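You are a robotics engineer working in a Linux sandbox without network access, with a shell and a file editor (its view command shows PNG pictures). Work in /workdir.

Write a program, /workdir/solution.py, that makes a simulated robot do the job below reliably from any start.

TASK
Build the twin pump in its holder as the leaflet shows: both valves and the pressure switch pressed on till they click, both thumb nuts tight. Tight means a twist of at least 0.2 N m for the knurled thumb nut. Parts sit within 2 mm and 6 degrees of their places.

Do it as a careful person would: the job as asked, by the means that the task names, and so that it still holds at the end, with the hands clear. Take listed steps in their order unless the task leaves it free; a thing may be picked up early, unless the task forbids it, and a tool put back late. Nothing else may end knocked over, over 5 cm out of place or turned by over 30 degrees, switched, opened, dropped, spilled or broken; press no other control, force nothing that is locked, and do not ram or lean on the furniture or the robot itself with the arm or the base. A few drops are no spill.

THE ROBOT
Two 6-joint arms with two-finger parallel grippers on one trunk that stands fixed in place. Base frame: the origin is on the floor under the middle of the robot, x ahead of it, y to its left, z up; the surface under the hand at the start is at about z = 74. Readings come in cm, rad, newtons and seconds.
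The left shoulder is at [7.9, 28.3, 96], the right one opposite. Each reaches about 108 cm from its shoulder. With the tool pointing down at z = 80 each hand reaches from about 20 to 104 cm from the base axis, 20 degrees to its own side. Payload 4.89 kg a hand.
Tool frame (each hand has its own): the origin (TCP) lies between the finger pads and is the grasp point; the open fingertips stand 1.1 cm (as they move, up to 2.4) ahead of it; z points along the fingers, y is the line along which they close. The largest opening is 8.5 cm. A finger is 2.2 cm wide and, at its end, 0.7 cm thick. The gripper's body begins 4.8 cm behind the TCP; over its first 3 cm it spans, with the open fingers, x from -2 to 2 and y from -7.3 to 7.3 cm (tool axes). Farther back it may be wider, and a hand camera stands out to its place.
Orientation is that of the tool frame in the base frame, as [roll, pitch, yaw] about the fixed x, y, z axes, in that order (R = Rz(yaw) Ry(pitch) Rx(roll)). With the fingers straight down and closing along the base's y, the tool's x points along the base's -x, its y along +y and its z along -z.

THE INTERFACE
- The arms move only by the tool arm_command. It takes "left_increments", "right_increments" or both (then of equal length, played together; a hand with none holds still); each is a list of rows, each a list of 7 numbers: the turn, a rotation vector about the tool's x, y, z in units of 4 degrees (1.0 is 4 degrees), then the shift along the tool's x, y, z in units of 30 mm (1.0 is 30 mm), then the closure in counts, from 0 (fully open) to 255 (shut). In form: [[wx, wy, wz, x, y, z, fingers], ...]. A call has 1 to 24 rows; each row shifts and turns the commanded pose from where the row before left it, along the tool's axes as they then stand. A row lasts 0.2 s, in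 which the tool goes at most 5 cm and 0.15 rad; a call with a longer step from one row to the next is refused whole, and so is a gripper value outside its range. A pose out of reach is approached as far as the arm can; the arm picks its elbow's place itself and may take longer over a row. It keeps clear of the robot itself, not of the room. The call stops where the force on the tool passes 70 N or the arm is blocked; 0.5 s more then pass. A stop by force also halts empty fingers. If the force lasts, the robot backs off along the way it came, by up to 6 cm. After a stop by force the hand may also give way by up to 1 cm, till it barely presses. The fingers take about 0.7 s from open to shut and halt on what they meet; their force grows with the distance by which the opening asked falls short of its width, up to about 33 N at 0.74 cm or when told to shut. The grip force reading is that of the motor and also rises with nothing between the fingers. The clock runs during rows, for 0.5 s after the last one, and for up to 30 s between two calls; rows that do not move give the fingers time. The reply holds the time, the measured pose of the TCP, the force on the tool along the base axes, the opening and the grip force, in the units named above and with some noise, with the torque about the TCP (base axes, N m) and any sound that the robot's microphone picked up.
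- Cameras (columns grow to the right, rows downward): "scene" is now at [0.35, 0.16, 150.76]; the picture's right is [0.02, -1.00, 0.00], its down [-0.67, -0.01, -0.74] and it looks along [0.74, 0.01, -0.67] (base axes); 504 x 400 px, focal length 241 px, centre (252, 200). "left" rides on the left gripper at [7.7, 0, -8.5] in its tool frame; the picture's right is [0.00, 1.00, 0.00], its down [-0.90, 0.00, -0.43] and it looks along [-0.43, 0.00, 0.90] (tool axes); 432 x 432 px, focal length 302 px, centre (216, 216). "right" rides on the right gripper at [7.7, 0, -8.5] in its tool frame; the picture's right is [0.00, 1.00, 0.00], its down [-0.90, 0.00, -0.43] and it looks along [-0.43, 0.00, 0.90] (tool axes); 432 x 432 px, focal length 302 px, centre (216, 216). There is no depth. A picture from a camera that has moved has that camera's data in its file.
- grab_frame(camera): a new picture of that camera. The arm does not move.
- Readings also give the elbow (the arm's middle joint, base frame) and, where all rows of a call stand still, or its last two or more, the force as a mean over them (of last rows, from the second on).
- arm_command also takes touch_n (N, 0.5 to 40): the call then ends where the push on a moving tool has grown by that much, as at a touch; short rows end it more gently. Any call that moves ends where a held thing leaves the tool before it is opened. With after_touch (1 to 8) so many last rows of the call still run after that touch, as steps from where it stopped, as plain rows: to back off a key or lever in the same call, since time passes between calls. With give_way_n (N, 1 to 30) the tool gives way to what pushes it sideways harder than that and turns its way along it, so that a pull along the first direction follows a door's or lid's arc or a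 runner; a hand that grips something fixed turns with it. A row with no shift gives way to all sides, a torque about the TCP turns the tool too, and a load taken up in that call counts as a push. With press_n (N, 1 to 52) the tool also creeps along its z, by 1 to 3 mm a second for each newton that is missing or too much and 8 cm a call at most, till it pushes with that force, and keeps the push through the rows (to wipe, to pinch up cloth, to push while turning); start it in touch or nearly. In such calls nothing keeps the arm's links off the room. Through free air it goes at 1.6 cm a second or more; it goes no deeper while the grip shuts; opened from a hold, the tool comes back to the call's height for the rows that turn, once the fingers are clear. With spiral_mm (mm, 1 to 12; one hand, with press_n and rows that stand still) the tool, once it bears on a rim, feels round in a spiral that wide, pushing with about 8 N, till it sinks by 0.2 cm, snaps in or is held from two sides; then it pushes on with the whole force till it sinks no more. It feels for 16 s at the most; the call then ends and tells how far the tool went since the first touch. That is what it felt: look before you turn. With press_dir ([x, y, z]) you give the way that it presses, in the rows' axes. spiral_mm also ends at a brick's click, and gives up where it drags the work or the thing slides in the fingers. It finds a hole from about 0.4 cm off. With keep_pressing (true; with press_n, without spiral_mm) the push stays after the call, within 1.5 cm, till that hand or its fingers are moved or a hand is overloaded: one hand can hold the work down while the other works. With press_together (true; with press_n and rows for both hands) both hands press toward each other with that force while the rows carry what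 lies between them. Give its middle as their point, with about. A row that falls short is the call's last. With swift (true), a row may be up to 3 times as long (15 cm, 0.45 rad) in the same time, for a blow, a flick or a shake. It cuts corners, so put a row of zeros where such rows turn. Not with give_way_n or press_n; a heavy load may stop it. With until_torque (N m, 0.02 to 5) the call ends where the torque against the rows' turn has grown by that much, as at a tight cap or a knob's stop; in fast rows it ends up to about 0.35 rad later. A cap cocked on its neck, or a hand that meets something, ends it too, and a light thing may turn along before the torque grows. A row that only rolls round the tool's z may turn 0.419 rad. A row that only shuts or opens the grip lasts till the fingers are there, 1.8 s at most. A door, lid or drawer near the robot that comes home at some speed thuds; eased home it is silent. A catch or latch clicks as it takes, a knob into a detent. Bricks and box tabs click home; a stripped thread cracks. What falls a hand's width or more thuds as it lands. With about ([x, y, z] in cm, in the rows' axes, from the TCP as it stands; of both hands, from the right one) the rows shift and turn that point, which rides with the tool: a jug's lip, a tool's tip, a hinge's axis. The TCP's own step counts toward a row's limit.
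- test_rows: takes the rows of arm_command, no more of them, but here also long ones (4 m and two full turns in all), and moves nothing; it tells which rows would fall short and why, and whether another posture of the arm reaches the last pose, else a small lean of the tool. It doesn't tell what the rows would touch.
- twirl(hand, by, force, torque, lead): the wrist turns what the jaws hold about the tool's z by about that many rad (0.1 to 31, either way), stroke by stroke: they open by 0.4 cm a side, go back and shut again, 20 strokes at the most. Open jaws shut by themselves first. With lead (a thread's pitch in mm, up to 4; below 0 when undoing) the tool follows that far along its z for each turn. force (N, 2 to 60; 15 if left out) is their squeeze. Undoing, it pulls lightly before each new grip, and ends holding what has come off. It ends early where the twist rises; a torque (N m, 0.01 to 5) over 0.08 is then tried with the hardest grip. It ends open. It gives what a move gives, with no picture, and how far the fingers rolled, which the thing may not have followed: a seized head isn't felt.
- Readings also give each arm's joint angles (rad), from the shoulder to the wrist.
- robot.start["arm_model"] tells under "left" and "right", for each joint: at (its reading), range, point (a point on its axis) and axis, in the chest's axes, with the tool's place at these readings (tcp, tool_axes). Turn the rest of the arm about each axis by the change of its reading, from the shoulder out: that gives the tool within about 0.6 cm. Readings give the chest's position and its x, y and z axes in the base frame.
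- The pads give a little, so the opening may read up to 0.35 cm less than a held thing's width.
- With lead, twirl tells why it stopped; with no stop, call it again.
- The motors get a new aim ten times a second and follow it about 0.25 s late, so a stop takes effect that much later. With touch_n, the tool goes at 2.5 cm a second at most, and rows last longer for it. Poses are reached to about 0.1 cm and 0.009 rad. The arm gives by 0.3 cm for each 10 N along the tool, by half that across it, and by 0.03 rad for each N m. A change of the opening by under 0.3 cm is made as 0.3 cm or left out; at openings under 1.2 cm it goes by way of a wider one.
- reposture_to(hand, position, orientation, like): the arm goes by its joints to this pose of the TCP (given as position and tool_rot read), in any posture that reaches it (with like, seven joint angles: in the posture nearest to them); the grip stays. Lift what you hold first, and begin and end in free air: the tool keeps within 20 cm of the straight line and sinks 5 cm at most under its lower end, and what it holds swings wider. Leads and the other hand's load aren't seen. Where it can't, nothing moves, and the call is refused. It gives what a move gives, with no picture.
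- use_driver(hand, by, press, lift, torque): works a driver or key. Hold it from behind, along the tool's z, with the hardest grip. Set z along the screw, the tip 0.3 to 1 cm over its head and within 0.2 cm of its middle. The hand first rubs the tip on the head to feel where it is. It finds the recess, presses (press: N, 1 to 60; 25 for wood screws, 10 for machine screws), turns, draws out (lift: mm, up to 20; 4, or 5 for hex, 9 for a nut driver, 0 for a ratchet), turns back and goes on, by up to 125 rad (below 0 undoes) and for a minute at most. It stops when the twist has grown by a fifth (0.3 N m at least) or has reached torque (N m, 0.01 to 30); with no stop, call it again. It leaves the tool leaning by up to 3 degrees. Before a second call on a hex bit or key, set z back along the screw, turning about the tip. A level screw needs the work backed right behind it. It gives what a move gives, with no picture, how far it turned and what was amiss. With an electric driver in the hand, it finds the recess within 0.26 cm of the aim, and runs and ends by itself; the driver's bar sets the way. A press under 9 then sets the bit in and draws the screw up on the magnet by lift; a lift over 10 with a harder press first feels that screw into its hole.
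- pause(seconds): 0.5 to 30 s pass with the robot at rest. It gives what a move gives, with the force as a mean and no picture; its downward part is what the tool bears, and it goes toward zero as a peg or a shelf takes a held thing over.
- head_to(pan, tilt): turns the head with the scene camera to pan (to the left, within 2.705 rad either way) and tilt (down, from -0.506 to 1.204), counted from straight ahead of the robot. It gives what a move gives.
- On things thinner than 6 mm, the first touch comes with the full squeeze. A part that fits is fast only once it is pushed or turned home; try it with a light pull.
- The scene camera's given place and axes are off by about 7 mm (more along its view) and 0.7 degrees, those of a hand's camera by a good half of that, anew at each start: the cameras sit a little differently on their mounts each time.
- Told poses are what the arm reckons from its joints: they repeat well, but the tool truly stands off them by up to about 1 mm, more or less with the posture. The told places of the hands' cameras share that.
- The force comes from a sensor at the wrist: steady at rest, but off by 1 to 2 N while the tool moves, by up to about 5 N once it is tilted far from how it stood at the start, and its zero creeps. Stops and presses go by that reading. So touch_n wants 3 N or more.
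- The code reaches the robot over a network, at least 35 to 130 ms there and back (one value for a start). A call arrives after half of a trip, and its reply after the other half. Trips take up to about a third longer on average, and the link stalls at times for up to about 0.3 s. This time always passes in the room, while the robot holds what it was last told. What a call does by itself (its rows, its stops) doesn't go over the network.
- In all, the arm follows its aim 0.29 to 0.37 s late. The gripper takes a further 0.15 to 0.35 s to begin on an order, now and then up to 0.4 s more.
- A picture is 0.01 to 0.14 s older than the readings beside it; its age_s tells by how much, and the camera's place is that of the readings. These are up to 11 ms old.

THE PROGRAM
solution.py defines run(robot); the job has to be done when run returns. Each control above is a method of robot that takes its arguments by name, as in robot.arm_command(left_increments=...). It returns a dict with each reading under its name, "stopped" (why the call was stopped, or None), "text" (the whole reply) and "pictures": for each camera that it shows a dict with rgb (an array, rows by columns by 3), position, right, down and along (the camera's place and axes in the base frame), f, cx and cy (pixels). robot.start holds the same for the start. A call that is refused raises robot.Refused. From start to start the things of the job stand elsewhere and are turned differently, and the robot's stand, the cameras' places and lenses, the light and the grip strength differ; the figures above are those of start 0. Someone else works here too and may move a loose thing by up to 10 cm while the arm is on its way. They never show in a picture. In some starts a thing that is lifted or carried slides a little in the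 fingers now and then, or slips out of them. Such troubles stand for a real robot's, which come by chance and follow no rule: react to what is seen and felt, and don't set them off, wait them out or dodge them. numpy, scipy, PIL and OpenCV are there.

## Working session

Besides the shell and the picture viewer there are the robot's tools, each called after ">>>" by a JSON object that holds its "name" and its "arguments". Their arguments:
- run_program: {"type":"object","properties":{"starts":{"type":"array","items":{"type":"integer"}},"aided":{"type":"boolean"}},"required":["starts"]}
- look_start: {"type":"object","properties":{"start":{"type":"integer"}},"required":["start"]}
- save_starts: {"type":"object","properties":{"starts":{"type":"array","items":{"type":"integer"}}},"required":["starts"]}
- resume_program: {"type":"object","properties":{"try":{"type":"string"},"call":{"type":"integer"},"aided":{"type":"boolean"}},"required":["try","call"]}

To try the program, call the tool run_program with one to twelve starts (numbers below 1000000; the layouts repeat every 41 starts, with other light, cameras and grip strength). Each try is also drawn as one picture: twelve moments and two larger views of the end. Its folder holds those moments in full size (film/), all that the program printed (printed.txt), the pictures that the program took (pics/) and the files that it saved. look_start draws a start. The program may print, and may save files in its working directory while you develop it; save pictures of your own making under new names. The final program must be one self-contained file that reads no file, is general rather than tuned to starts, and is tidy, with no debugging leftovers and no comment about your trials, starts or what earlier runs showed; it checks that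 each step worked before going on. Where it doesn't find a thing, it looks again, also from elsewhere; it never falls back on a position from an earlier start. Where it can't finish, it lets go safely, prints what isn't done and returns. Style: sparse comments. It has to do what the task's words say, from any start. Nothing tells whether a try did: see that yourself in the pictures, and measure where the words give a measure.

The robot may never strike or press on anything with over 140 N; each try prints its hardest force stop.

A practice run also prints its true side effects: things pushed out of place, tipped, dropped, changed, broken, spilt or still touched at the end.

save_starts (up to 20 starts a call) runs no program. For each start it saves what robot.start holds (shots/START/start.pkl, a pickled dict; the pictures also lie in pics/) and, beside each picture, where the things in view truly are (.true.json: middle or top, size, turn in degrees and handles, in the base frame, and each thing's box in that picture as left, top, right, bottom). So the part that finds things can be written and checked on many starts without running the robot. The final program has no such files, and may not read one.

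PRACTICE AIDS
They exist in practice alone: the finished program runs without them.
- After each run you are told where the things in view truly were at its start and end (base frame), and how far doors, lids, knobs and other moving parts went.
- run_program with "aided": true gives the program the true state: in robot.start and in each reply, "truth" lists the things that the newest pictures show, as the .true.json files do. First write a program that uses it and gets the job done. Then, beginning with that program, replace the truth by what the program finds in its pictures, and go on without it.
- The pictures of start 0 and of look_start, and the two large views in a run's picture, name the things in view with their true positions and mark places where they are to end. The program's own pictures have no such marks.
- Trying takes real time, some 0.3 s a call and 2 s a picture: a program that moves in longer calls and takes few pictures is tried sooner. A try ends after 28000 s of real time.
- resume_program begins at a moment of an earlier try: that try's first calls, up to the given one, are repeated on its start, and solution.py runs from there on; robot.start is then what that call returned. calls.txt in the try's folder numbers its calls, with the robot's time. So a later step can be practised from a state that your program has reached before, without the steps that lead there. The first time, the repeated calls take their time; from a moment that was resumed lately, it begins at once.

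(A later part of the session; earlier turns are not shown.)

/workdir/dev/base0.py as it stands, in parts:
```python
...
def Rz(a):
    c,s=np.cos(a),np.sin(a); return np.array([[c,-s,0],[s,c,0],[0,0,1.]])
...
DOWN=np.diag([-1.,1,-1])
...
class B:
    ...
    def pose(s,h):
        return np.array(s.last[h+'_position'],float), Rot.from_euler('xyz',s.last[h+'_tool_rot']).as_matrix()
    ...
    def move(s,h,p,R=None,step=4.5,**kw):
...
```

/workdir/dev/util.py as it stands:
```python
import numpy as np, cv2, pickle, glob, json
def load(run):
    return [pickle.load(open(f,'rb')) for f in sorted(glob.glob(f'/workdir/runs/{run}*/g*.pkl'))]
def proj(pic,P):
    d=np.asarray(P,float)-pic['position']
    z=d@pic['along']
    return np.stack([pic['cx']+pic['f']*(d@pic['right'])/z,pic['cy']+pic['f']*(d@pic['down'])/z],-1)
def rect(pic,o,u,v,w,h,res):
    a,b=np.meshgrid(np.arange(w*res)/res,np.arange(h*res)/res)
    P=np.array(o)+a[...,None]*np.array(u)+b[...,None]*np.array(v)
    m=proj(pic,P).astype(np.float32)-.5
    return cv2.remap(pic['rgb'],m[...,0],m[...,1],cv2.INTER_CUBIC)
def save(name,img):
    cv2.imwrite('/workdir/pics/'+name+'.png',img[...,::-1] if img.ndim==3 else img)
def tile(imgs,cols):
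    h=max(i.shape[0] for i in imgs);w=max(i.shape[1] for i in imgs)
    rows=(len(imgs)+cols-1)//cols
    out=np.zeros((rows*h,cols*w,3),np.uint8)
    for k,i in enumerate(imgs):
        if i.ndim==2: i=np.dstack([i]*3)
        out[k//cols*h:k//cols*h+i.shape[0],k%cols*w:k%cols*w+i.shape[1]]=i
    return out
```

>>> {"name": "run_program", "arguments": {"starts": [0], "aided": true}}

```text
start 0: the program ran to its end; ended at 128 s after 84 calls; force stops 0; side effects: none; picture: runs/007_start0/film.png
truly, at the start (base frame, cm): twin motor unit middle [93.2, 33.9, 80.9], turned -173.0 degrees; brass drive hub middle [73.5, 25.4, 74.8], turned -81.0 degrees; hub bearing middle [74.3, 10.2, 74.4], turned 100.0 degrees; wobble plate middle [59.3, 20.2, 74.8], turned 126.0 degrees; twin pump diaphragm middle [74.2, 39.3, 74.6], turned -157.0 degrees; valve plate middle [90.1, 7.4, 74.7], turned -162.0 degrees; brass drive hub middle [68.0, 18.5, 74.8], turned -138.0 degrees; hub bearing middle [68.8, 28.0, 74.4], turned -109.0 degrees; wobble plate middle [52.3, 23.3, 74.8], turned -160.0 degrees; twin pump diaphragm middle [90.4, 21.5, 74.6], turned -5.0 degrees; valve plate middle [52.9, -0.9, 74.7], turned -179.0 degrees; drive housing middle [58.8, -25.3, 75.8], turned -66.0 degrees; head gasket middle [90.4, -21.9, 75.9], turned -90.0 degrees; twin pump head middle [74.6, -24.3, 75.6], turned -95.0 degrees; umbrella valve middle [95.5, -9.4, 74.8], turned -90.0 degrees; knurled thumb nut middle [51.9, 6.3, 74.7], turned -133.0 degrees
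truly, at the end (base frame, cm): twin motor unit middle [93.2, 33.9, 80.9], turned -173.0 degrees; brass drive hub middle [73.5, 25.4, 74.8], turned -81.0 degrees; hub bearing middle [74.3, 10.2, 74.4], turned 100.0 degrees; wobble plate middle [59.3, 20.2, 74.8], turned 126.0 degrees; twin pump diaphragm middle [74.2, 39.3, 74.6], turned -157.0 degrees; valve plate middle [90.1, 7.4, 74.7], turned -162.0 degrees; brass drive hub middle [68.0, 18.5, 74.8], turned -138.0 degrees; hub bearing middle [68.8, 28.0, 74.4], turned -109.0 degrees; wobble plate middle [52.3, 23.3, 74.8], turned -160.0 degrees; twin pump diaphragm middle [90.4, 21.5, 74.6], turned -5.0 degrees; valve plate middle [52.9, -0.9, 74.7], turned -179.0 degrees; drive housing middle [58.8, -25.3, 75.8], turned -66.0 degrees; head gasket middle [90.4, -21.9, 75.9], turned -90.0 degrees; twin pump head middle [74.6, -24.3, 75.6], turned -95.0 degrees; knurled thumb nut middle [51.9, 6.3, 74.7], turned -133.0 degrees; knurled thumb nut middle [60.6, -12.9, 74.7], turned 52.0 degrees
 in row 11 (right hand): the force on the tool changed by as much as was asked; the commanded pose now lies on the row's line, as far along as the tool got
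pause 79.8 [47.96, -15.02, 76.43] [-3.138, -0.002, -3.135] [-0.6, -0.1, 0.2] 0.88 0.0 None
move right [ 48.  -15.   77.5] err [ 0.03 -0.02 -0.07] 0.25 t 81.5 []
g255 82.6 [48.03, -15.02, 77.42] [-3.138, -0.002, 3.14] [-0.5, -0.4, -0.3] 0.0 26.4 None
touch 85.7 [48.04, -15.0, 76.37] [-3.138, -0.002, 3.14] [-0.6, 0.3, 1.1] 0.0 27.1 stopped in row 12 (right hand): the force on the tool changed by as much as was asked; the commanded pose now lies on the row's line, as far along as the tool got
pause 86.9 [48.04, -15.0, 76.37] [-3.138, -0.002, 3.14] [-0.9, 0.4, 1.0] 0.0 26.9 None
clock: 86.9
left_position: [53.75, 35.06, 109.31]
left_tool_rot: [-3.142, 0.0, 3.14]
left_wrist_force: [0.1, -0.5, 0.2]
left_mean force: [0.08, -0.34, 0.23]
left_torque: [0.08, 0.0, -0.01]
left_grip_width: 8.52
left_gripper_force: 0.0
left_joint angles: [-0.138, -0.059, 0.0, 1.754, 1.695, 1.571, -0.14]
left_elbow: [3.58, 41.0, 138.41]
right_position: [48.04, -15.0, 76.37]
right_tool_rot: [-3.138, -0.002, 3.14]
right_wrist_force: [-0.9, 0.4, 1.0]
right_mean force: [-0.68, 0.06, 1.07]
right_torque: [-0.05, -0.13, 0.02]
right_grip_width: 0.0
right_gripper_force: 26.9
right_joint angles: [0.3, 0.445, 0.0, 2.164, 2.606, 1.574, 0.302]
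right_elbow: [23.32, -35.89, 134.4]
chest position: [-0.0, 0.02, 96.01]
chest axes: [[1.0, 0.0, 0.0], [0.0, 1.0, 0.0], [0.0, 0.0, 1.0]]
head pan, tilt: [0.019, 0.737]
move right [ 55. -15.  90.] err [-0.13 -0.02  0.02] 0.56 t 88.5 []
real 47.22204089164734
move right [71.    3.28 88.01] err [-0.02 -0.04  0.01] 0.23 t 91.8 []
move right [74.28  0.   88.01] err [-1.64  1.42  0.01] 41.04 t 94.2 []
move right [71.57 -3.23 88.01] err [ 0.02 -0.07  0.03] 0.21 t 98.4 []
move right [73.52  2.11 88.01] err [-0.48 -1.09 -0.11] 22.74 t 102.0 []
move right [67.77  0.57 88.01] err [ 0.03  0.02 -0.06] 0.3 t 107.1 []
move right [72.31 -0.23 86.63] err [-0.01 -0.03  0.05] 0.24 t 109.1 []
move right [71.   -1.33 86.63] err [-0.02  0.07 -0.02] 0.26 t 112.2 []
move right [69.67  0.   86.63] err [ 0.04 -0.02  0.05] 0.32 t 115.6 []
move right [71.    1.33 86.63] err [-0.06 -0.04 -0.01] 0.2 t 119.0 []
move right [71.   -0.38 85.84] err [0.03 0.02 0.04] 0.17 t 120.4 []
move right [65.94  0.   97.62] err [-0.01 -0.01 -0.01] 0.26 t 123.8 []
move right [71.    0.38 85.84] err [-0.07  0.04 -0.05] 0.33 t 127.3 []
real 72.2198383808136
```

```bash
cd /workdir; cat runs/007*/printed.txt | grep -v '^left\|^chest'
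```

```text
move right [ 48. -15.  82.] err [0.08 0.   0.04] 0.1 t 2.0 []
a 2.0 [48.08, -15.0, 82.04] [-3.141, 0.0, 3.14] [-0.2, -0.2, 0.1] 8.52 0.0 None
zero 3.1 [48.03, -14.99, 81.99] [-3.141, 0.0, 3.14] [-0.6, -0.5, -0.2] 8.52 0.1 None
zero 4.1 [48.03, -14.99, 81.99] [-3.141, 0.0, 3.14] [-0.6, -0.4, -0.1] 8.52 0.2 None
zero 5.2 [48.03, -14.99, 81.99] [-3.141, 0.0, 3.14] [-0.5, -0.6, -0.1] 8.52 0.1 None
pause 6.8 [48.03, -14.99, 81.99] [-3.141, 0.0, 3.14] [-0.5, -0.5, 0.0] 8.52 0.2 None
pause 8.5 [48.03, -14.99, 81.99] [-3.141, 0.0, 3.14] [-0.4, -0.6, -0.3] 8.52 0.0 None
move right [ 48. -15.  82.] err [ 0.03  0.01 -0.01] 0.1 t 9.5 []
move right [ 48. -15.  82.] err [ 0.03  0.01 -0.01] 0.38 t 10.6 []
move right [ 48. -15.  82.] err [-0.07  0.   -0.02] 0.1 t 11.6 []
move right [ 48. -15.  82.] err [0.02 0.   0.11] 0.1 t 12.6 []
move right [ 48. -15.  82.] err [ 0.05  0.01 -0.05] 0.1 t 13.7 []
x.03 14.7 [48.05, -14.99, 81.95] [-3.141, 0.0, 3.14] [-1.1, -0.1, 0.1] 8.52 0.0 None
x.03 15.7 [47.92, -14.99, 81.93] [-3.141, 0.0, 3.14] [-0.7, -0.1, 0.0] 8.52 0.1 None
x.03 16.8 [47.92, -15.0, 81.93] [-3.141, 0.0, 3.14] [-1.1, -0.2, 0.1] 8.52 0.0 None
x.03 17.8 [47.92, -14.99, 81.93] [-3.141, 0.0, 3.14] [-1.1, -0.4, 0.0] 8.52 0.2 None
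x.03 18.9 [47.84, -15.0, 81.94] [-3.141, 0.0, 3.14] [-1.2, -0.5, -0.3] 8.52 0.1 None
x.03 19.9 [47.87, -15.0, 81.93] [-3.141, 0.0, 3.14] [-0.8, -0.1, -0.5] 8.52 0.1 None
z.3 21.0 [47.89, -14.99, 81.66] [-3.141, 0.0, 3.14] [-0.7, 0.2, -0.3] 8.52 0.0 None
z.3 22.0 [47.86, -15.0, 81.32] [-3.141, 0.0, 3.14] [-1.2, 0.3, -0.2] 8.52 0.1 None
z.3 23.0 [47.86, -15.01, 81.02] [-3.141, 0.0, 3.14] [-0.5, -0.2, 0.1] 8.52 0.1 None
z.3 24.1 [47.89, -14.99, 80.71] [-3.141, 0.0, 3.14] [-1.2, -0.8, 0.3] 8.52 0.1 None
z.3 25.1 [47.87, -15.0, 80.44] [-3.141, 0.0, 3.14] [-0.9, 0.0, 0.2] 8.52 0.0 None
z.3 26.1 [47.87, -15.01, 80.15] [-3.141, 0.0, 3.14] [-1.2, -0.2, 0.6] 8.52 0.1 None
move right [ 48.  -15.   77.5] err [0.   0.02 0.  ] 0.1 t 27.2 []
g0 28.3 [47.99, -14.98, 77.49] [-3.141, 0.0, 3.14] [-0.8, -0.6, 0.5] 8.52 0.0 None
touch 33.8 [47.94, -14.99, 75.07] [-3.141, 0.0, 3.14] [-0.7, -0.3, 1.2] 8.52 0.1 stopped in row 24 (right hand): the force on the tool changed by as much as was asked; the commanded pose now lies on the row's line, as far along as the tool got
pause 34.9 [47.94, -14.99, 75.08] [-3.141, 0.0, 3.14] [-0.8, -0.7, 0.5] 8.52 0.1 None
move right [ 48.  -15.   77.5] err [0.01 0.01 0.03] 0.51 t 36.7 []
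g40 37.7 [48.01, -14.98, 77.53] [3.136, -0.002, -3.135] [-1.2, -0.2, -0.9] 7.24 0.1 None
touch 42.1 [48.0, -14.97, 75.56] [3.138, 0.0, -3.135] [-0.6, -0.4, 0.3] 7.24 0.2 stopped in row 19 (right hand): the force on the tool changed by as much as was asked; the commanded pose now lies on the row's line, as far along as the tool got
pause 43.2 [48.0, -14.97, 75.57] [3.136, 0.0, -3.135] [-1.1, -0.5, -0.2] 7.24 0.7 None
move right [ 48.  -15.   77.5] err [ 0.05  0.02 -0.06] 0.3 t 45.0 []
g80 46.1 [48.05, -14.98, 77.43] [3.137, -0.002, 3.14] [-1.2, -0.6, -0.8] 5.84 0.1 None
touch 49.9 [48.09, -14.96, 75.91] [3.138, -0.002, 3.14] [-1.0, 0.0, 0.7] 5.84 0.0 stopped in row 16 (right hand): the force on the tool changed by as much as was asked; the commanded pose now lies on the row's line, as far along as the tool got
pause 51.1 [48.09, -14.95, 75.91] [3.137, 0.0, 3.14] [-1.5, -0.1, 0.3] 5.84 0.3 None
move right [ 48.  -15.   77.5] err [-0.1  -0.02  0.01] 0.23 t 52.8 []
g120 53.9 [47.9, -15.02, 77.51] [-3.138, 0.0, 3.14] [-0.5, -0.1, -0.2] 4.52 0.1 None
touch 57.5 [47.95, -15.03, 76.16] [-3.138, 0.0, 3.14] [-1.1, -0.1, 0.8] 4.52 0.0 stopped in row 14 (right hand): the force on the tool changed by as much as was asked; the commanded pose now lies on the row's line, as far along as the tool got
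pause 58.6 [47.95, -15.03, 76.16] [-3.138, 0.0, 3.14] [-1.1, -0.4, 0.2] 4.52 0.0 None
move right [ 48.  -15.   77.5] err [ 0.02 -0.03 -0.01] 0.23 t 60.4 []
g160 61.4 [48.01, -15.03, 77.49] [-3.138, 0.0, 3.14] [-1.1, -0.3, 0.0] 3.12 0.1 None
touch 64.5 [47.96, -15.04, 76.33] [-3.138, 0.0, 3.14] [-0.4, -0.4, 0.6] 3.12 0.2 stopped in row 12 (right hand): the force on the tool changed by as much as was asked; the commanded pose now lies on the row's line, as far along as the tool got
pause 65.7 [47.96, -15.03, 76.33] [-3.138, 0.0, 3.14] [-0.9, -0.2, 0.6] 3.12 0.1 None
move right [ 48.  -15.   77.5] err [ 0.04  0.06 -0.03] 0.35 t 67.5 []
g200 68.5 [48.03, -14.94, 77.47] [3.136, -0.002, 3.14] [-1.1, -0.1, -0.7] 1.84 0.1 None
touch 71.8 [48.04, -14.94, 76.42] [3.136, -0.002, 3.14] [-0.2, -0.2, 0.9] 1.84 0.2 stopped in row 12 (right hand): the force on the tool changed by as much as was asked; the commanded pose now lies on the row's line, as far along as the tool got
pause 72.9 [48.04, -14.94, 76.43] [3.136, -0.002, 3.14] [-0.3, -0.2, 0.4] 1.84 0.0 None
move right [ 48.  -15.   77.5] err [-0.07 -0.02 -0.01] 0.45 t 74.7 []
g230 75.7 [47.93, -15.02, 77.49] [-3.138, -0.002, -3.135] [-1.1, -1.0, -0.5] 0.88 0.0 None
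touch 78.7 [47.96, -15.02, 76.43] [-3.138, -0.002, -3.135] [-0.6, -0.1, 0.1] 0.88 0.0 stopped in row 11 (right hand): the force on the tool changed by as much as was asked; the commanded pose now lies on the row's line, as far along as the tool got
pause 79.8 [47.96, -15.02, 76.43] [-3.138, -0.002, -3.135] [-0.6, -0.1, 0.2] 0.88 0.0 None
move right [ 48.  -15.   77.5] err [ 0.03 -0.02 -0.07] 0.25 t 81.5 []
g255 82.6 [48.03, -15.02, 77.42] [-3.138, -0.002, 3.14] [-0.5, -0.4, -0.3] 0.0 26.4 None
touch 85.7 [48.04, -15.0, 76.37] [-3.138, -0.002, 3.14] [-0.6, 0.3, 1.1] 0.0 27.1 stopped in row 12 (right hand): the force on the tool changed by as much as was asked; the commanded pose now lies on the row's line, as far along as the tool got
pause 86.9 [48.04, -15.0, 76.37] [-3.138, -0.002, 3.14] [-0.9, 0.4, 1.0] 0.0 26.9 None
clock: 86.9
right_position: [48.04, -15.0, 76.37]
right_tool_rot: [-3.138, -0.002, 3.14]
right_wrist_force: [-0.9, 0.4, 1.0]
right_mean force: [-0.68, 0.06, 1.07]
right_torque: [-0.05, -0.13, 0.02]
right_grip_width: 0.0
right_gripper_force: 26.9
right_joint angles: [0.3, 0.445, 0.0, 2.164, 2.606, 1.574, 0.302]
right_elbow: [23.32, -35.89, 134.4]
head pan, tilt: [0.019, 0.737]
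move right [ 55. -15.  90.] err [-0.13 -0.02  0.02] 0.56 t 88.5 []
real 47.22204089164734
move right [71.    3.28 88.01] err [-0.02 -0.04  0.01] 0.23 t 91.8 []
move right [74.28  0.   88.01] err [-1.64  1.42  0.01] 41.04 t 94.2 []
move right [71.57 -3.23 88.01] err [ 0.02 -0.07  0.03] 0.21 t 98.4 []
move right [73.52  2.11 88.01] err [-0.48 -1.09 -0.11] 22.74 t 102.0 []
move right [67.77  0.57 88.01] err [ 0.03  0.02 -0.06] 0.3 t 107.1 []
move right [72.31 -0.23 86.63] err [-0.01 -0.03  0.05] 0.24 t 109.1 []
move right [71.   -1.33 86.63] err [-0.02  0.07 -0.02] 0.26 t 112.2 []
move right [69.67  0.   86.63] err [ 0.04 -0.02  0.05] 0.32 t 115.6 []
move right [71.    1.33 86.63] err [-0.06 -0.04 -0.01] 0.2 t 119.0 []
move right [71.   -0.38 85.84] err [0.03 0.02 0.04] 0.17 t 120.4 []
move right [65.94  0.   97.62] err [-0.01 -0.01 -0.01] 0.26 t 123.8 []
move right [71.    0.38 85.84] err [-0.07  0.04 -0.05] 0.33 t 127.3 []
real 72.2198383808136
```

```bash
cd /workdir; cat dev/base0.py > solution.py; cat >> solution.py <<'E'
def run(robot):
    b=B(robot)
    h='right'
    def cmd(rows,**kw):
        b.last=robot.arm_command(right_increments=rows,**kw); return b.last
    b.move(h,[70,-5,90],Rz(1.57)@DOWN)
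    cmd([[0]*7])
    p0,R0=b.pose(h)
    out=open('log.txt','w')
    def st(tag):
        p,R=b.pose(h)
        print(tag,(R0.T@(p-p0)).round(2).tolist(),(Rot.from_matrix(R0.T@R).as_rotvec()*1000).round().astype(int).tolist(),b.last['right_joint angles'],file=out)
    for ax in range(6):
        stp=0.025/3 if ax>2 else np.degrees(0.002)/4
        k=0
        for sg in [1]*7+[-1]*7:
            row=[0]*7; row[ax]=sg*stp; k+=sg
            cmd([row]); st(f'ax{ax} {k*(0.025 if ax>2 else 2):.3f}')
E
```

```text
(no output)
```

>>> {"name": "run_program", "arguments": {"starts": [0], "aided": true}}

```text
start 0: the program ran to its end; ended at 92 s after 86 calls; force stops 0; side effects: none; picture: runs/008_start0/film.png
truly, at the start (base frame, cm): twin motor unit middle [93.2, 33.9, 80.9], turned -173.0 degrees; brass drive hub middle [73.5, 25.4, 74.8], turned -81.0 degrees; hub bearing middle [74.3, 10.2, 74.4], turned 100.0 degrees; wobble plate middle [59.3, 20.2, 74.8], turned 126.0 degrees; twin pump diaphragm middle [74.2, 39.3, 74.6], turned -157.0 degrees; valve plate middle [90.1, 7.4, 74.7], turned -162.0 degrees; brass drive hub middle [68.0, 18.5, 74.8], turned -138.0 degrees; hub bearing middle [68.8, 28.0, 74.4], turned -109.0 degrees; wobble plate middle [52.3, 23.3, 74.8], turned -160.0 degrees; twin pump diaphragm middle [90.4, 21.5, 74.6], turned -5.0 degrees; valve plate middle [52.9, -0.9, 74.7], turned -179.0 degrees; drive housing middle [58.8, -25.3, 75.8], turned -66.0 degrees; head gasket middle [90.4, -21.9, 75.9], turned -90.0 degrees; twin pump head middle [74.6, -24.3, 75.6], turned -95.0 degrees; umbrella valve middle [95.5, -9.4, 74.8], turned -90.0 degrees; knurled thumb nut middle [51.9, 6.3, 74.7], turned -133.0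 degrees
truly, at the end (base frame, cm): twin motor unit middle [93.2, 33.9, 80.9], turned -173.0 degrees; brass drive hub middle [73.5, 25.4, 74.8], turned -81.0 degrees; hub bearing middle [74.3, 10.2, 74.4], turned 100.0 degrees; wobble plate middle [59.3, 20.2, 74.8], turned 126.0 degrees; twin pump diaphragm middle [74.2, 39.3, 74.6], turned -157.0 degrees; valve plate middle [90.1, 7.4, 74.7], turned -162.0 degrees; brass drive hub middle [68.0, 18.5, 74.8], turned -138.0 degrees; hub bearing middle [68.8, 28.0, 74.4], turned -109.0 degrees; wobble plate middle [52.3, 23.3, 74.8], turned -160.0 degrees; twin pump diaphragm middle [90.4, 21.5, 74.6], turned -5.0 degrees; valve plate middle [52.9, -0.9, 74.7], turned -179.0 degrees; drive housing middle [58.8, -25.3, 75.8], turned -66.0 degrees; head gasket middle [90.4, -21.9, 75.9], turned -90.0 degrees; twin pump head middle [74.6, -24.3, 75.6], turned -95.0 degrees; knurled thumb nut middle [51.9, 6.3, 74.7], turned -133.0 degrees; knurled thumb nut middle [60.6, -12.9, 74.7], turned 52.0 degrees
move right [70. -5. 90.] err [-0.02  0.1   0.03] 0.21 t 3.2 []
```

```bash
cd /workdir; cat runs/008*/log.txt
```

```text
ax0 2.000 [-0.0, -0.0, 0.01] [0, 0, 0] [0.344, 0.674, 0.0, 1.288, 1.96, 1.571, -1.229]
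ax0 4.000 [0.01, -0.06, 0.01] [8, 0, 0] [0.344, 0.672, 0.0, 1.293, 1.972, 1.574, -1.227]
ax0 6.000 [0.01, -0.06, 0.01] [8, 0, 0] [0.344, 0.672, 0.0, 1.293, 1.972, 1.574, -1.227]
ax0 8.000 [0.01, -0.06, 0.01] [8, 0, 0] [0.344, 0.672, 0.0, 1.293, 1.972, 1.574, -1.227]
ax0 10.000 [0.01, -0.06, 0.01] [8, 0, 0] [0.344, 0.672, 0.0, 1.293, 1.972, 1.574, -1.227]
ax0 12.000 [0.01, -0.06, 0.01] [8, 0, 0] [0.344, 0.672, 0.0, 1.293, 1.972, 1.574, -1.227]
ax0 14.000 [0.01, -0.04, 0.01] [17, 0, 0] [0.346, 0.668, 0.0, 1.302, 1.984, 1.578, -1.227]
ax0 12.000 [0.01, -0.05, -0.0] [17, 0, 0] [0.346, 0.668, 0.0, 1.302, 1.984, 1.578, -1.227]
ax0 10.000 [-0.01, -0.06, -0.02] [9, 0, 0] [0.344, 0.672, 0.0, 1.293, 1.972, 1.574, -1.227]
ax0 8.000 [0.0, -0.05, 0.01] [9, 0, 0] [0.344, 0.672, 0.0, 1.293, 1.972, 1.574, -1.227]
ax0 6.000 [0.0, -0.05, -0.0] [9, 0, 0] [0.344, 0.672, 0.0, 1.293, 1.972, 1.574, -1.227]
ax0 4.000 [0.0, -0.05, -0.0] [9, 0, 0] [0.344, 0.672, 0.0, 1.293, 1.972, 1.574, -1.227]
ax0 2.000 [0.0, -0.05, -0.0] [9, 0, 0] [0.344, 0.672, 0.0, 1.293, 1.972, 1.574, -1.227]
ax0 0.000 [0.0, -0.06, -0.0] [-1, 0, 0] [0.342, 0.675, 0.0, 1.285, 1.958, 1.571, -1.229]
ax1 2.000 [0.0, -0.06, -0.0] [-1, 0, 0] [0.344, 0.675, 0.0, 1.285, 1.958, 1.571, -1.229]
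ax1 4.000 [0.0, -0.06, -0.0] [-1, 0, 0] [0.344, 0.675, 0.0, 1.285, 1.958, 1.571, -1.229]
ax1 6.000 [0.0, -0.06, -0.0] [-1, 0, 0] [0.342, 0.675, 0.0, 1.285, 1.958, 1.571, -1.229]
ax1 8.000 [-0.01, -0.05, 0.01] [0, 9, 2] [0.346, 0.677, 0.0, 1.281, 1.953, 1.58, -1.225]
ax1 10.000 [-0.01, -0.06, -0.0] [0, 9, 0] [0.346, 0.677, 0.0, 1.281, 1.953, 1.58, -1.225]
ax1 12.000 [-0.01, -0.06, -0.0] [0, 9, 0] [0.346, 0.677, 0.0, 1.281, 1.953, 1.58, -1.225]
ax1 14.000 [-0.01, -0.06, -0.0] [0, 9, 0] [0.346, 0.677, 0.0, 1.281, 1.953, 1.58, -1.225]
ax1 12.000 [-0.01, -0.06, -0.0] [0, 9, 0] [0.346, 0.677, 0.0, 1.281, 1.953, 1.58, -1.225]
ax1 10.000 [-0.01, -0.06, -0.0] [0, 9, 0] [0.346, 0.677, 0.0, 1.281, 1.953, 1.58, -1.225]
ax1 8.000 [-0.01, -0.06, -0.0] [0, 9, 0] [0.346, 0.677, 0.0, 1.281, 1.953, 1.58, -1.225]
ax1 6.000 [-0.01, -0.06, -0.0] [0, 9, 0] [0.346, 0.677, 0.0, 1.281, 1.953, 1.58, -1.225]
ax1 4.000 [0.0, -0.07, -0.01] [0, 0, 0] [0.342, 0.675, 0.0, 1.285, 1.958, 1.571, -1.229]
ax1 2.000 [0.0, -0.06, -0.0] [0, 0, 0] [0.344, 0.675, 0.0, 1.285, 1.958, 1.571, -1.229]
ax1 0.000 [0.0, -0.06, -0.0] [0, 0, 0] [0.344, 0.675, 0.0, 1.285, 1.958, 1.571, -1.229]
ax2 2.000 [0.0, -0.06, -0.0] [0, 0, 0] [0.344, 0.675, 0.0, 1.285, 1.958, 1.571, -1.229]
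ax2 4.000 [0.0, -0.06, -0.0] [0, 0, 0] [0.344, 0.675, 0.0, 1.285, 1.958, 1.571, -1.229]
ax2 6.000 [0.0, -0.06, -0.0] [0, 0, 10] [0.344, 0.675, 0.0, 1.285, 1.958, 1.571, -1.22]
ax2 8.000 [0.0, -0.06, -0.01] [0, 0, 9] [0.344, 0.675, 0.0, 1.285, 1.958, 1.571, -1.22]
ax2 10.000 [0.0, -0.06, -0.0] [0, 0, 9] [0.344, 0.675, 0.0, 1.285, 1.958, 1.571, -1.22]
ax2 12.000 [0.0, -0.06, -0.0] [0, 0, 9] [0.344, 0.675, 0.0, 1.285, 1.958, 1.571, -1.22]
ax2 14.000 [0.0, -0.06, -0.01] [0, 0, 17] [0.344, 0.675, 0.0, 1.285, 1.958, 1.571, -1.211]
ax2 12.000 [0.0, -0.06, -0.01] [0, 0, 17] [0.344, 0.675, 0.0, 1.285, 1.958, 1.571, -1.211]
ax2 10.000 [0.0, -0.06, -0.01] [0, -1, 10] [0.344, 0.675, 0.0, 1.285, 1.958, 1.571, -1.22]
ax2 8.000 [0.0, -0.06, -0.01] [0, -1, 10] [0.344, 0.675, 0.0, 1.285, 1.958, 1.571, -1.22]
ax2 6.000 [0.0, -0.06, -0.01] [0, -1, 9] [0.344, 0.675, 0.0, 1.285, 1.958, 1.571, -1.22]
ax2 4.000 [0.0, -0.06, -0.01] [0, -1, 9] [0.344, 0.675, 0.0, 1.285, 1.958, 1.571, -1.22]
ax2 2.000 [0.0, -0.06, -0.01] [0, -1, 10] [0.344, 0.675, 0.0, 1.285, 1.958, 1.571, -1.22]
ax2 0.000 [0.0, -0.06, -0.01] [0, 0, 0] [0.344, 0.675, 0.0, 1.285, 1.958, 1.571, -1.229]
ax3 0.025 [0.0, -0.06, -0.01] [0, 0, 2] [0.344, 0.675, 0.0, 1.285, 1.958, 1.571, -1.229]
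ax3 0.050 [0.0, -0.06, -0.01] [0, 0, 2] [0.344, 0.675, 0.0, 1.285, 1.958, 1.571, -1.229]
ax3 0.075 [0.12, -0.08, -0.03] [0, 0, 2] [0.342, 0.674, 0.0, 1.286, 1.96, 1.571, -1.23]
ax3 0.100 [0.12, -0.08, -0.02] [0, 0, 2] [0.342, 0.674, 0.0, 1.286, 1.96, 1.571, -1.23]
ax3 0.125 [0.11, -0.07, -0.03] [0, 0, 0] [0.342, 0.674, 0.0, 1.286, 1.96, 1.571, -1.23]
ax3 0.150 [0.12, -0.08, -0.03] [0, 0, 0] [0.342, 0.674, 0.0, 1.286, 1.96, 1.571, -1.23]
ax3 0.175 [0.11, -0.07, -0.03] [0, 0, 0] [0.342, 0.674, 0.0, 1.286, 1.96, 1.571, -1.23]
ax3 0.150 [0.12, -0.08, -0.03] [0, 0, 0] [0.342, 0.674, 0.0, 1.286, 1.96, 1.571, -1.23]
ax3 0.125 [0.11, -0.07, -0.03] [0, 0, 0] [0.342, 0.674, 0.0, 1.286, 1.96, 1.571, -1.23]
ax3 0.100 [0.12, -0.08, -0.03] [0, 0, 2] [0.342, 0.674, 0.0, 1.286, 1.96, 1.571, -1.23]
ax3 0.075 [0.11, -0.07, -0.03] [0, 0, 0] [0.342, 0.674, 0.0, 1.286, 1.96, 1.571, -1.23]
ax3 0.050 [0.12, -0.08, -0.03] [0, 0, 2] [0.342, 0.674, 0.0, 1.286, 1.96, 1.571, -1.23]
ax3 0.025 [0.11, -0.08, -0.03] [0, 0, 0] [0.342, 0.674, 0.0, 1.286, 1.96, 1.571, -1.23]
ax3 0.000 [0.01, -0.07, -0.01] [0, 0, 0] [0.344, 0.675, 0.0, 1.285, 1.958, 1.571, -1.229]
ax4 0.025 [0.02, -0.07, -0.02] [0, 0, 0] [0.344, 0.675, 0.0, 1.285, 1.958, 1.571, -1.229]
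ax4 0.050 [-0.02, 0.0, -0.03] [0, 0, 0] [0.344, 0.674, 0.0, 1.288, 1.96, 1.571, -1.229]
ax4 0.075 [-0.01, -0.01, -0.01] [0, 0, 2] [0.344, 0.674, 0.0, 1.288, 1.96, 1.571, -1.229]
ax4 0.100 [-0.01, -0.01, -0.02] [0, 0, 0] [0.344, 0.674, 0.0, 1.286, 1.96, 1.571, -1.229]
ax4 0.125 [0.01, 0.1, 0.0] [0, 0, 0] [0.344, 0.672, 0.0, 1.29, 1.962, 1.571, -1.229]
ax4 0.150 [0.01, 0.1, 0.0] [0, 0, 2] [0.344, 0.672, 0.0, 1.29, 1.962, 1.571, -1.229]
ax4 0.175 [0.01, 0.1, 0.0] [0, 0, 2] [0.344, 0.672, 0.0, 1.29, 1.962, 1.571, -1.229]
ax4 0.150 [0.01, 0.1, 0.0] [0, 0, 2] [0.344, 0.672, 0.0, 1.29, 1.962, 1.571, -1.229]
ax4 0.125 [0.01, 0.1, 0.0] [0, 0, 2] [0.344, 0.672, 0.0, 1.29, 1.962, 1.571, -1.229]
ax4 0.100 [0.01, 0.1, 0.0] [0, 0, 2] [0.344, 0.672, 0.0, 1.29, 1.962, 1.571, -1.229]
ax4 0.075 [0.02, -0.01, -0.02] [0, 0, 2] [0.344, 0.674, 0.0, 1.286, 1.96, 1.571, -1.229]
ax4 0.050 [0.01, -0.01, -0.02] [0, 0, 2] [0.344, 0.674, 0.0, 1.286, 1.96, 1.571, -1.229]
ax4 0.025 [0.01, -0.01, -0.02] [0, 0, 0] [0.344, 0.674, 0.0, 1.286, 1.96, 1.571, -1.229]
ax4 0.000 [0.01, -0.01, -0.02] [0, 0, 2] [0.344, 0.674, 0.0, 1.286, 1.96, 1.571, -1.229]
ax5 0.025 [0.01, -0.01, -0.02] [0, 0, 2] [0.344, 0.674, 0.0, 1.286, 1.96, 1.571, -1.229]
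ax5 0.050 [0.01, -0.01, -0.02] [0, 0, 0] [0.344, 0.674, 0.0, 1.286, 1.96, 1.571, -1.229]
ax5 0.075 [0.01, -0.01, -0.02] [0, 0, 2] [0.344, 0.674, 0.0, 1.286, 1.96, 1.571, -1.229]
ax5 0.100 [0.01, -0.02, 0.07] [0, 0, 2] [0.344, 0.675, 0.0, 1.288, 1.962, 1.571, -1.229]
ax5 0.125 [0.01, -0.02, 0.07] [0, 0, 0] [0.344, 0.675, 0.0, 1.288, 1.962, 1.571, -1.229]
ax5 0.150 [0.01, -0.02, 0.07] [0, 0, 0] [0.344, 0.675, 0.0, 1.288, 1.962, 1.571, -1.229]
ax5 0.175 [0.01, -0.02, 0.07] [0, 0, 2] [0.344, 0.675, 0.0, 1.288, 1.962, 1.571, -1.229]
ax5 0.150 [0.01, -0.02, 0.07] [0, 0, 0] [0.344, 0.675, 0.0, 1.288, 1.962, 1.571, -1.229]
ax5 0.125 [0.01, -0.02, 0.07] [0, 0, 0] [0.344, 0.675, 0.0, 1.288, 1.962, 1.571, -1.229]
ax5 0.100 [0.01, -0.02, 0.07] [0, 0, 2] [0.344, 0.675, 0.0, 1.288, 1.962, 1.571, -1.229]
ax5 0.075 [0.01, -0.02, 0.07] [0, 0, 2] [0.344, 0.675, 0.0, 1.288, 1.962, 1.571, -1.229]
ax5 0.050 [0.01, -0.02, 0.07] [0, 0, 0] [0.344, 0.675, 0.0, 1.288, 1.962, 1.571, -1.229]
ax5 0.025 [0.0, -0.01, -0.03] [0, 0, 2] [0.344, 0.674, 0.0, 1.286, 1.96, 1.571, -1.229]
ax5 0.000 [0.0, -0.01, -0.03] [0, 0, 2] [0.344, 0.674, 0.0, 1.286, 1.96, 1.571, -1.229]
```

```bash
cd /workdir
cd dev; cat > fit.py <<'E'
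from util import *
from scipy.spatial.transform import Rotation as Rot
from scipy.optimize import least_squares
from scipy.ndimage import gaussian_filter1d
def Rz(a):
    c,s=np.cos(a),np.sin(a); return np.array([[c,-s,0],[s,c,0],[0,0,1.]])
def cal(pic,c):
    R=np.stack([pic['right'],pic['down'],pic['along']],1)
    R2=R@Rot.from_rotvec(c[3:6]).as_matrix()
    return dict(pic,position=pic['position']+R@c[:3],right=R2[:,0],down=R2[:,1],along=R2[:,2])
def circ(x,y,z,r,n=48,a0=0,a1=2*np.pi):
    a=a0+(np.arange(n)+.5)/n*(a1-a0)
    return np.stack([x+r*np.cos(a),y+r*np.sin(a),z+0*a,-np.sin(a),np.cos(a),0*a],1)
def seg(p,q,n=20):
    p,q=np.array(p,float),np.array(q,float);t=((np.arange(n)+.5)/n)[:,None]
    return np.hstack([p+t*(q-p),np.tile((q-p)/np.linalg.norm(q-p),(n,1))])
def box(a,b,z,c):
    return np.vstack([seg([-a+c,s*b,z],[a-c,s*b,z],30) for s in(1,-1)]+[seg([s*a,-b+c,z],[s*a,b-c,z],15) for s in(1,-1)])
def place(M,p,yaw):
    R=Rz(yaw);return np.hstack([M[:,:3]@R.T+p,M[:,3:]@R.T])
def search(pic,M,k):
    u=proj(pic,M[:,:3]);t=proj(pic,M[:,:3]+.01*M[:,3:])-u;t/=np.linalg.norm(t,axis=1)[:,None]
    n=np.stack([t[:,1],-t[:,0]],1);s=np.arange(-k-2,k+2.01,.25)
    im=pic['rgb'].astype(np.float32);pr=0
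    for o in(-1,0,1):
        m=(u[:,None]+s[None,:,None]*n[:,None]+o*t[:,None]-.5).astype(np.float32)
        pr=pr+cv2.remap(im,m[...,0],m[...,1],cv2.INTER_CUBIC,borderMode=cv2.BORDER_REPLICATE)/3
    g=np.linalg.norm(gaussian_filter1d(pr,2,axis=1,order=1),axis=2)*4
    pk=(g>=np.roll(g,1,1))&(g>np.roll(g,-1,1))&(abs(s)<=k)
    sc=g*pk*np.exp(-.5*(s/k)**2);i=sc.argmax(1).clip(1,len(s)-2);r=np.arange(len(u))
    a,b,c=g[r,i-1],g[r,i],g[r,i+1]
    d=s[i]+.25*np.clip(.5*(a-c)/(a-2*b+c-1e-9),-1,1)
    ok=(sc[r,i]>4)&(u>3).all(1)&(u<429).all(1)
    return u+d[:,None]*n,n,ok
def fit(model,x0,ks=(8,5,3,2,1.5,1.5),prior=None):
    x=np.array(x0,float)
    for k in ks:
        S=[search(p,M,k) for p,M in model(x)]
        def res(x):
            r=[(((proj(p,M[:,:3])-f)*n).sum(1))[ok] for (p,M),(f,n,ok) in zip(model(x),S)]
            if prior: r.append(prior(x))
            return np.concatenate(r)
        o=least_squares(res,x,loss='cauchy',f_scale=max(.3,k/5),x_scale='jac');x=o.x
    return x,np.median(abs(o.fun))
def draw(p,M,z=2,crop=None):
    im=cv2.resize(p['rgb'],None,fx=z,fy=z,interpolation=cv2.INTER_CUBIC)
    im=(255*(im/255.)**.7).astype(np.uint8)
    U=proj(p,M[:,:3])*z
    for u in U.astype(int):
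        if 0<=u[0]<im.shape[1]-1 and 0<=u[1]<im.shape[0]-1: im[u[1]:u[1]+2,u[0]:u[0]+2]=(255,0,255)
    if crop:
        c=((U.min(0)+U.max(0))/2).astype(int);x0=np.clip(c[0]-crop//2,0,im.shape[1]-crop);y0=np.clip(c[1]-crop//2,0,im.shape[0]-crop);im=im[y0:y0+crop,x0:x0+crop]
    return im
E
python3 -c "
from fit import *
L=[d for d in load('007') if d['tag']=='holder']
for d in L[:5]:
    p=d['pic'];R=Rot.from_euler('xyz',d['right_tool_rot']).as_matrix()
    print((R.T@(p['position']-d['right_position'])).round(3),(R.T@p['along']).round(4))
save('t',tile([rect(L[i]['pic'],[77,11,z],[0,-1,0],[-1,0,0],22,12,40) for i,z in((0,78.8),(2,78.8),(0,74.8),(4,74.8))],2))
"
```

```text
[ 7.766 -0.039 -8.446] [-4.297e-01  3.000e-04  9.030e-01]
[ 7.685 -0.071 -8.441] [-0.4293 -0.002   0.9032]
[ 7.666  0.009 -8.494] [-4.326e-01  1.000e-04  9.016e-01]
[ 7.701 -0.033 -8.499] [-0.4294 -0.0013  0.9031]
[ 7.736  0.059 -8.501] [-0.429   0.0011  0.9033]
```

View /workdir/pics/t.png

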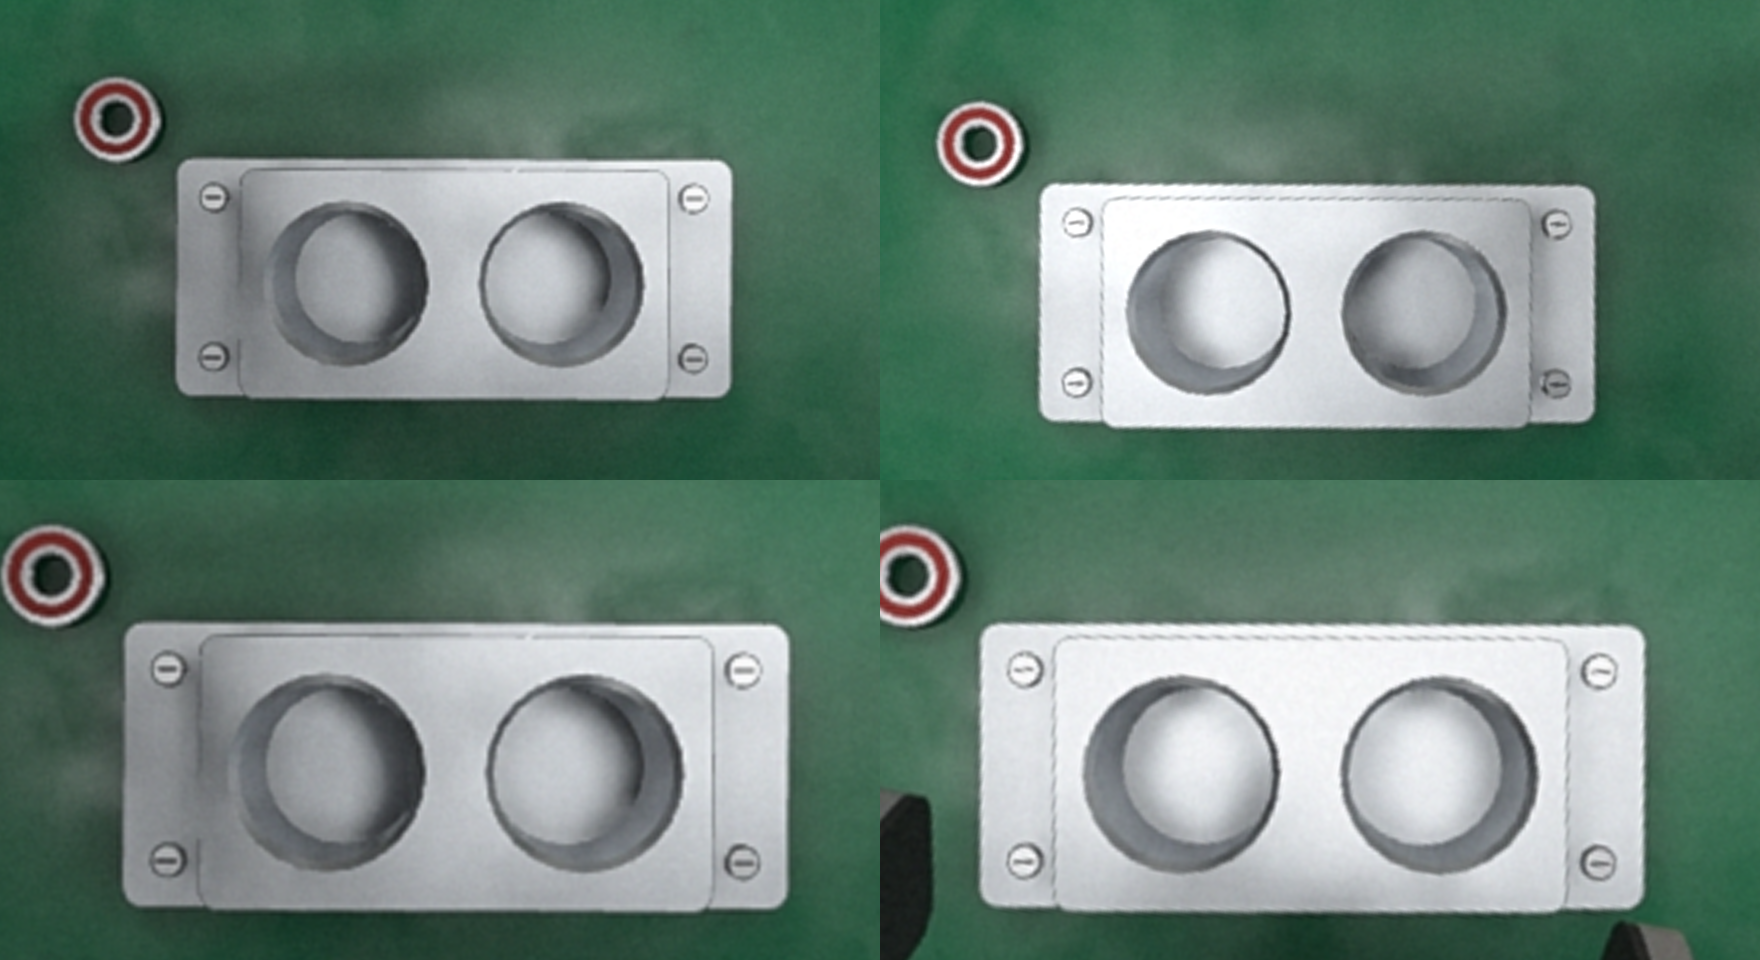

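```bash
cd /workdir/dev; cat > f1.py <<'E'
from fit import *
np.set_printoptions(precision=3,suppress=True,linewidth=150)
L=[d['pic'] for d in load('007')+load('006') if d['tag']=='holder']
def hidden(P,c,a,b,z):
    t=np.linspace(.002,.4,150)[None,:,None];Q=P[:,None]+t*(c-P[:,None])
    return ((abs(Q[...,0])<a+.2)&(abs(Q[...,1])<b+.2)&(Q[...,2]<z+.1)).any(1)
x0=[0]*6+[69.7,-.2,np.pi/2, 8.3,3.55,.8, 5.35,2.85,4.8, 2.7,2.05]
def mk(x):
    vis=[~hidden(box(*x[9:12],.6)[:,:3],Rz(-x[8])@(p['position']-[x[6],x[7],74]),*x[12:15]) for p in L]
    def model(x):
        B=box(*x[9:12],.6);T=np.vstack([box(*x[12:15],.6),circ(x[15],0,x[14],x[16]),circ(-x[15],0,x[14],x[16])])
        return [(cal(p,x),place(np.vstack([B[v],T]),[x[6],x[7],74],x[8])) for p,v in zip(L,vis)]
    return model
x,r=fit(mk(x0),x0,ks=(10,10,6,4));model=mk(x);x,r=fit(model,x,ks=(4,3,2,1.5,1.5))
print(x,r,np.degrees(x[3:6]),np.degrees(x[8]))
np.save('cal_r0.npy',x[:6])
for i in range(len(L)):
    def m1(y):
        z=x.copy();z[6:9]+=y[:3];p,M=model(z)[i];M[:,2]+=y[3];return [(p,M)]
    y,r=fit(m1,[0]*4,ks=(3,1.5));print(i,y,round(r,2))
save('t',tile([draw(p,M,2,600) for p,M in model(x)[5:11]],3))
E
python3 f1.py
```

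```text
[ 0.291  0.129 -0.163 -0.006  0.003 -0.005 69.509 -0.091  1.573  8.365  3.57   0.782  5.519  2.966  4.236  2.791  2.135] 0.17783981716046826 [-0.328  0.154 -0.29 ] 90.14498326402614
0 [-0.003 -0.008 -0.001 -0.018] 0.13
1 [ 0.009 -0.013 -0.001  0.013] 0.09
2 [-0.014 -0.002 -0.    -0.029] 0.1
3 [-0.006  0.009 -0.001 -0.019] 0.08
4 [ 0.002 -0.002 -0.    -0.043] 0.1
5 [ 0.035 -0.018  0.     0.032] 0.14
6 [-0.007 -0.002 -0.    -0.04 ] 0.1
7 [-0.012  0.011  0.002  0.03 ] 0.12
8 [-0.019  0.034  0.     0.045] 0.13
9 [-0.007 -0.002 -0.     0.003] 0.11
10 [0.    0.003 0.002 0.026] 0.07
11 [ 0.006  0.018 -0.001 -0.011] 0.13
12 [ 0.004 -0.001  0.    -0.048] 0.11
13 [-0.014  0.016  0.003  0.024] 0.19
14 [-0.013  0.001  0.     0.002] 0.13
```

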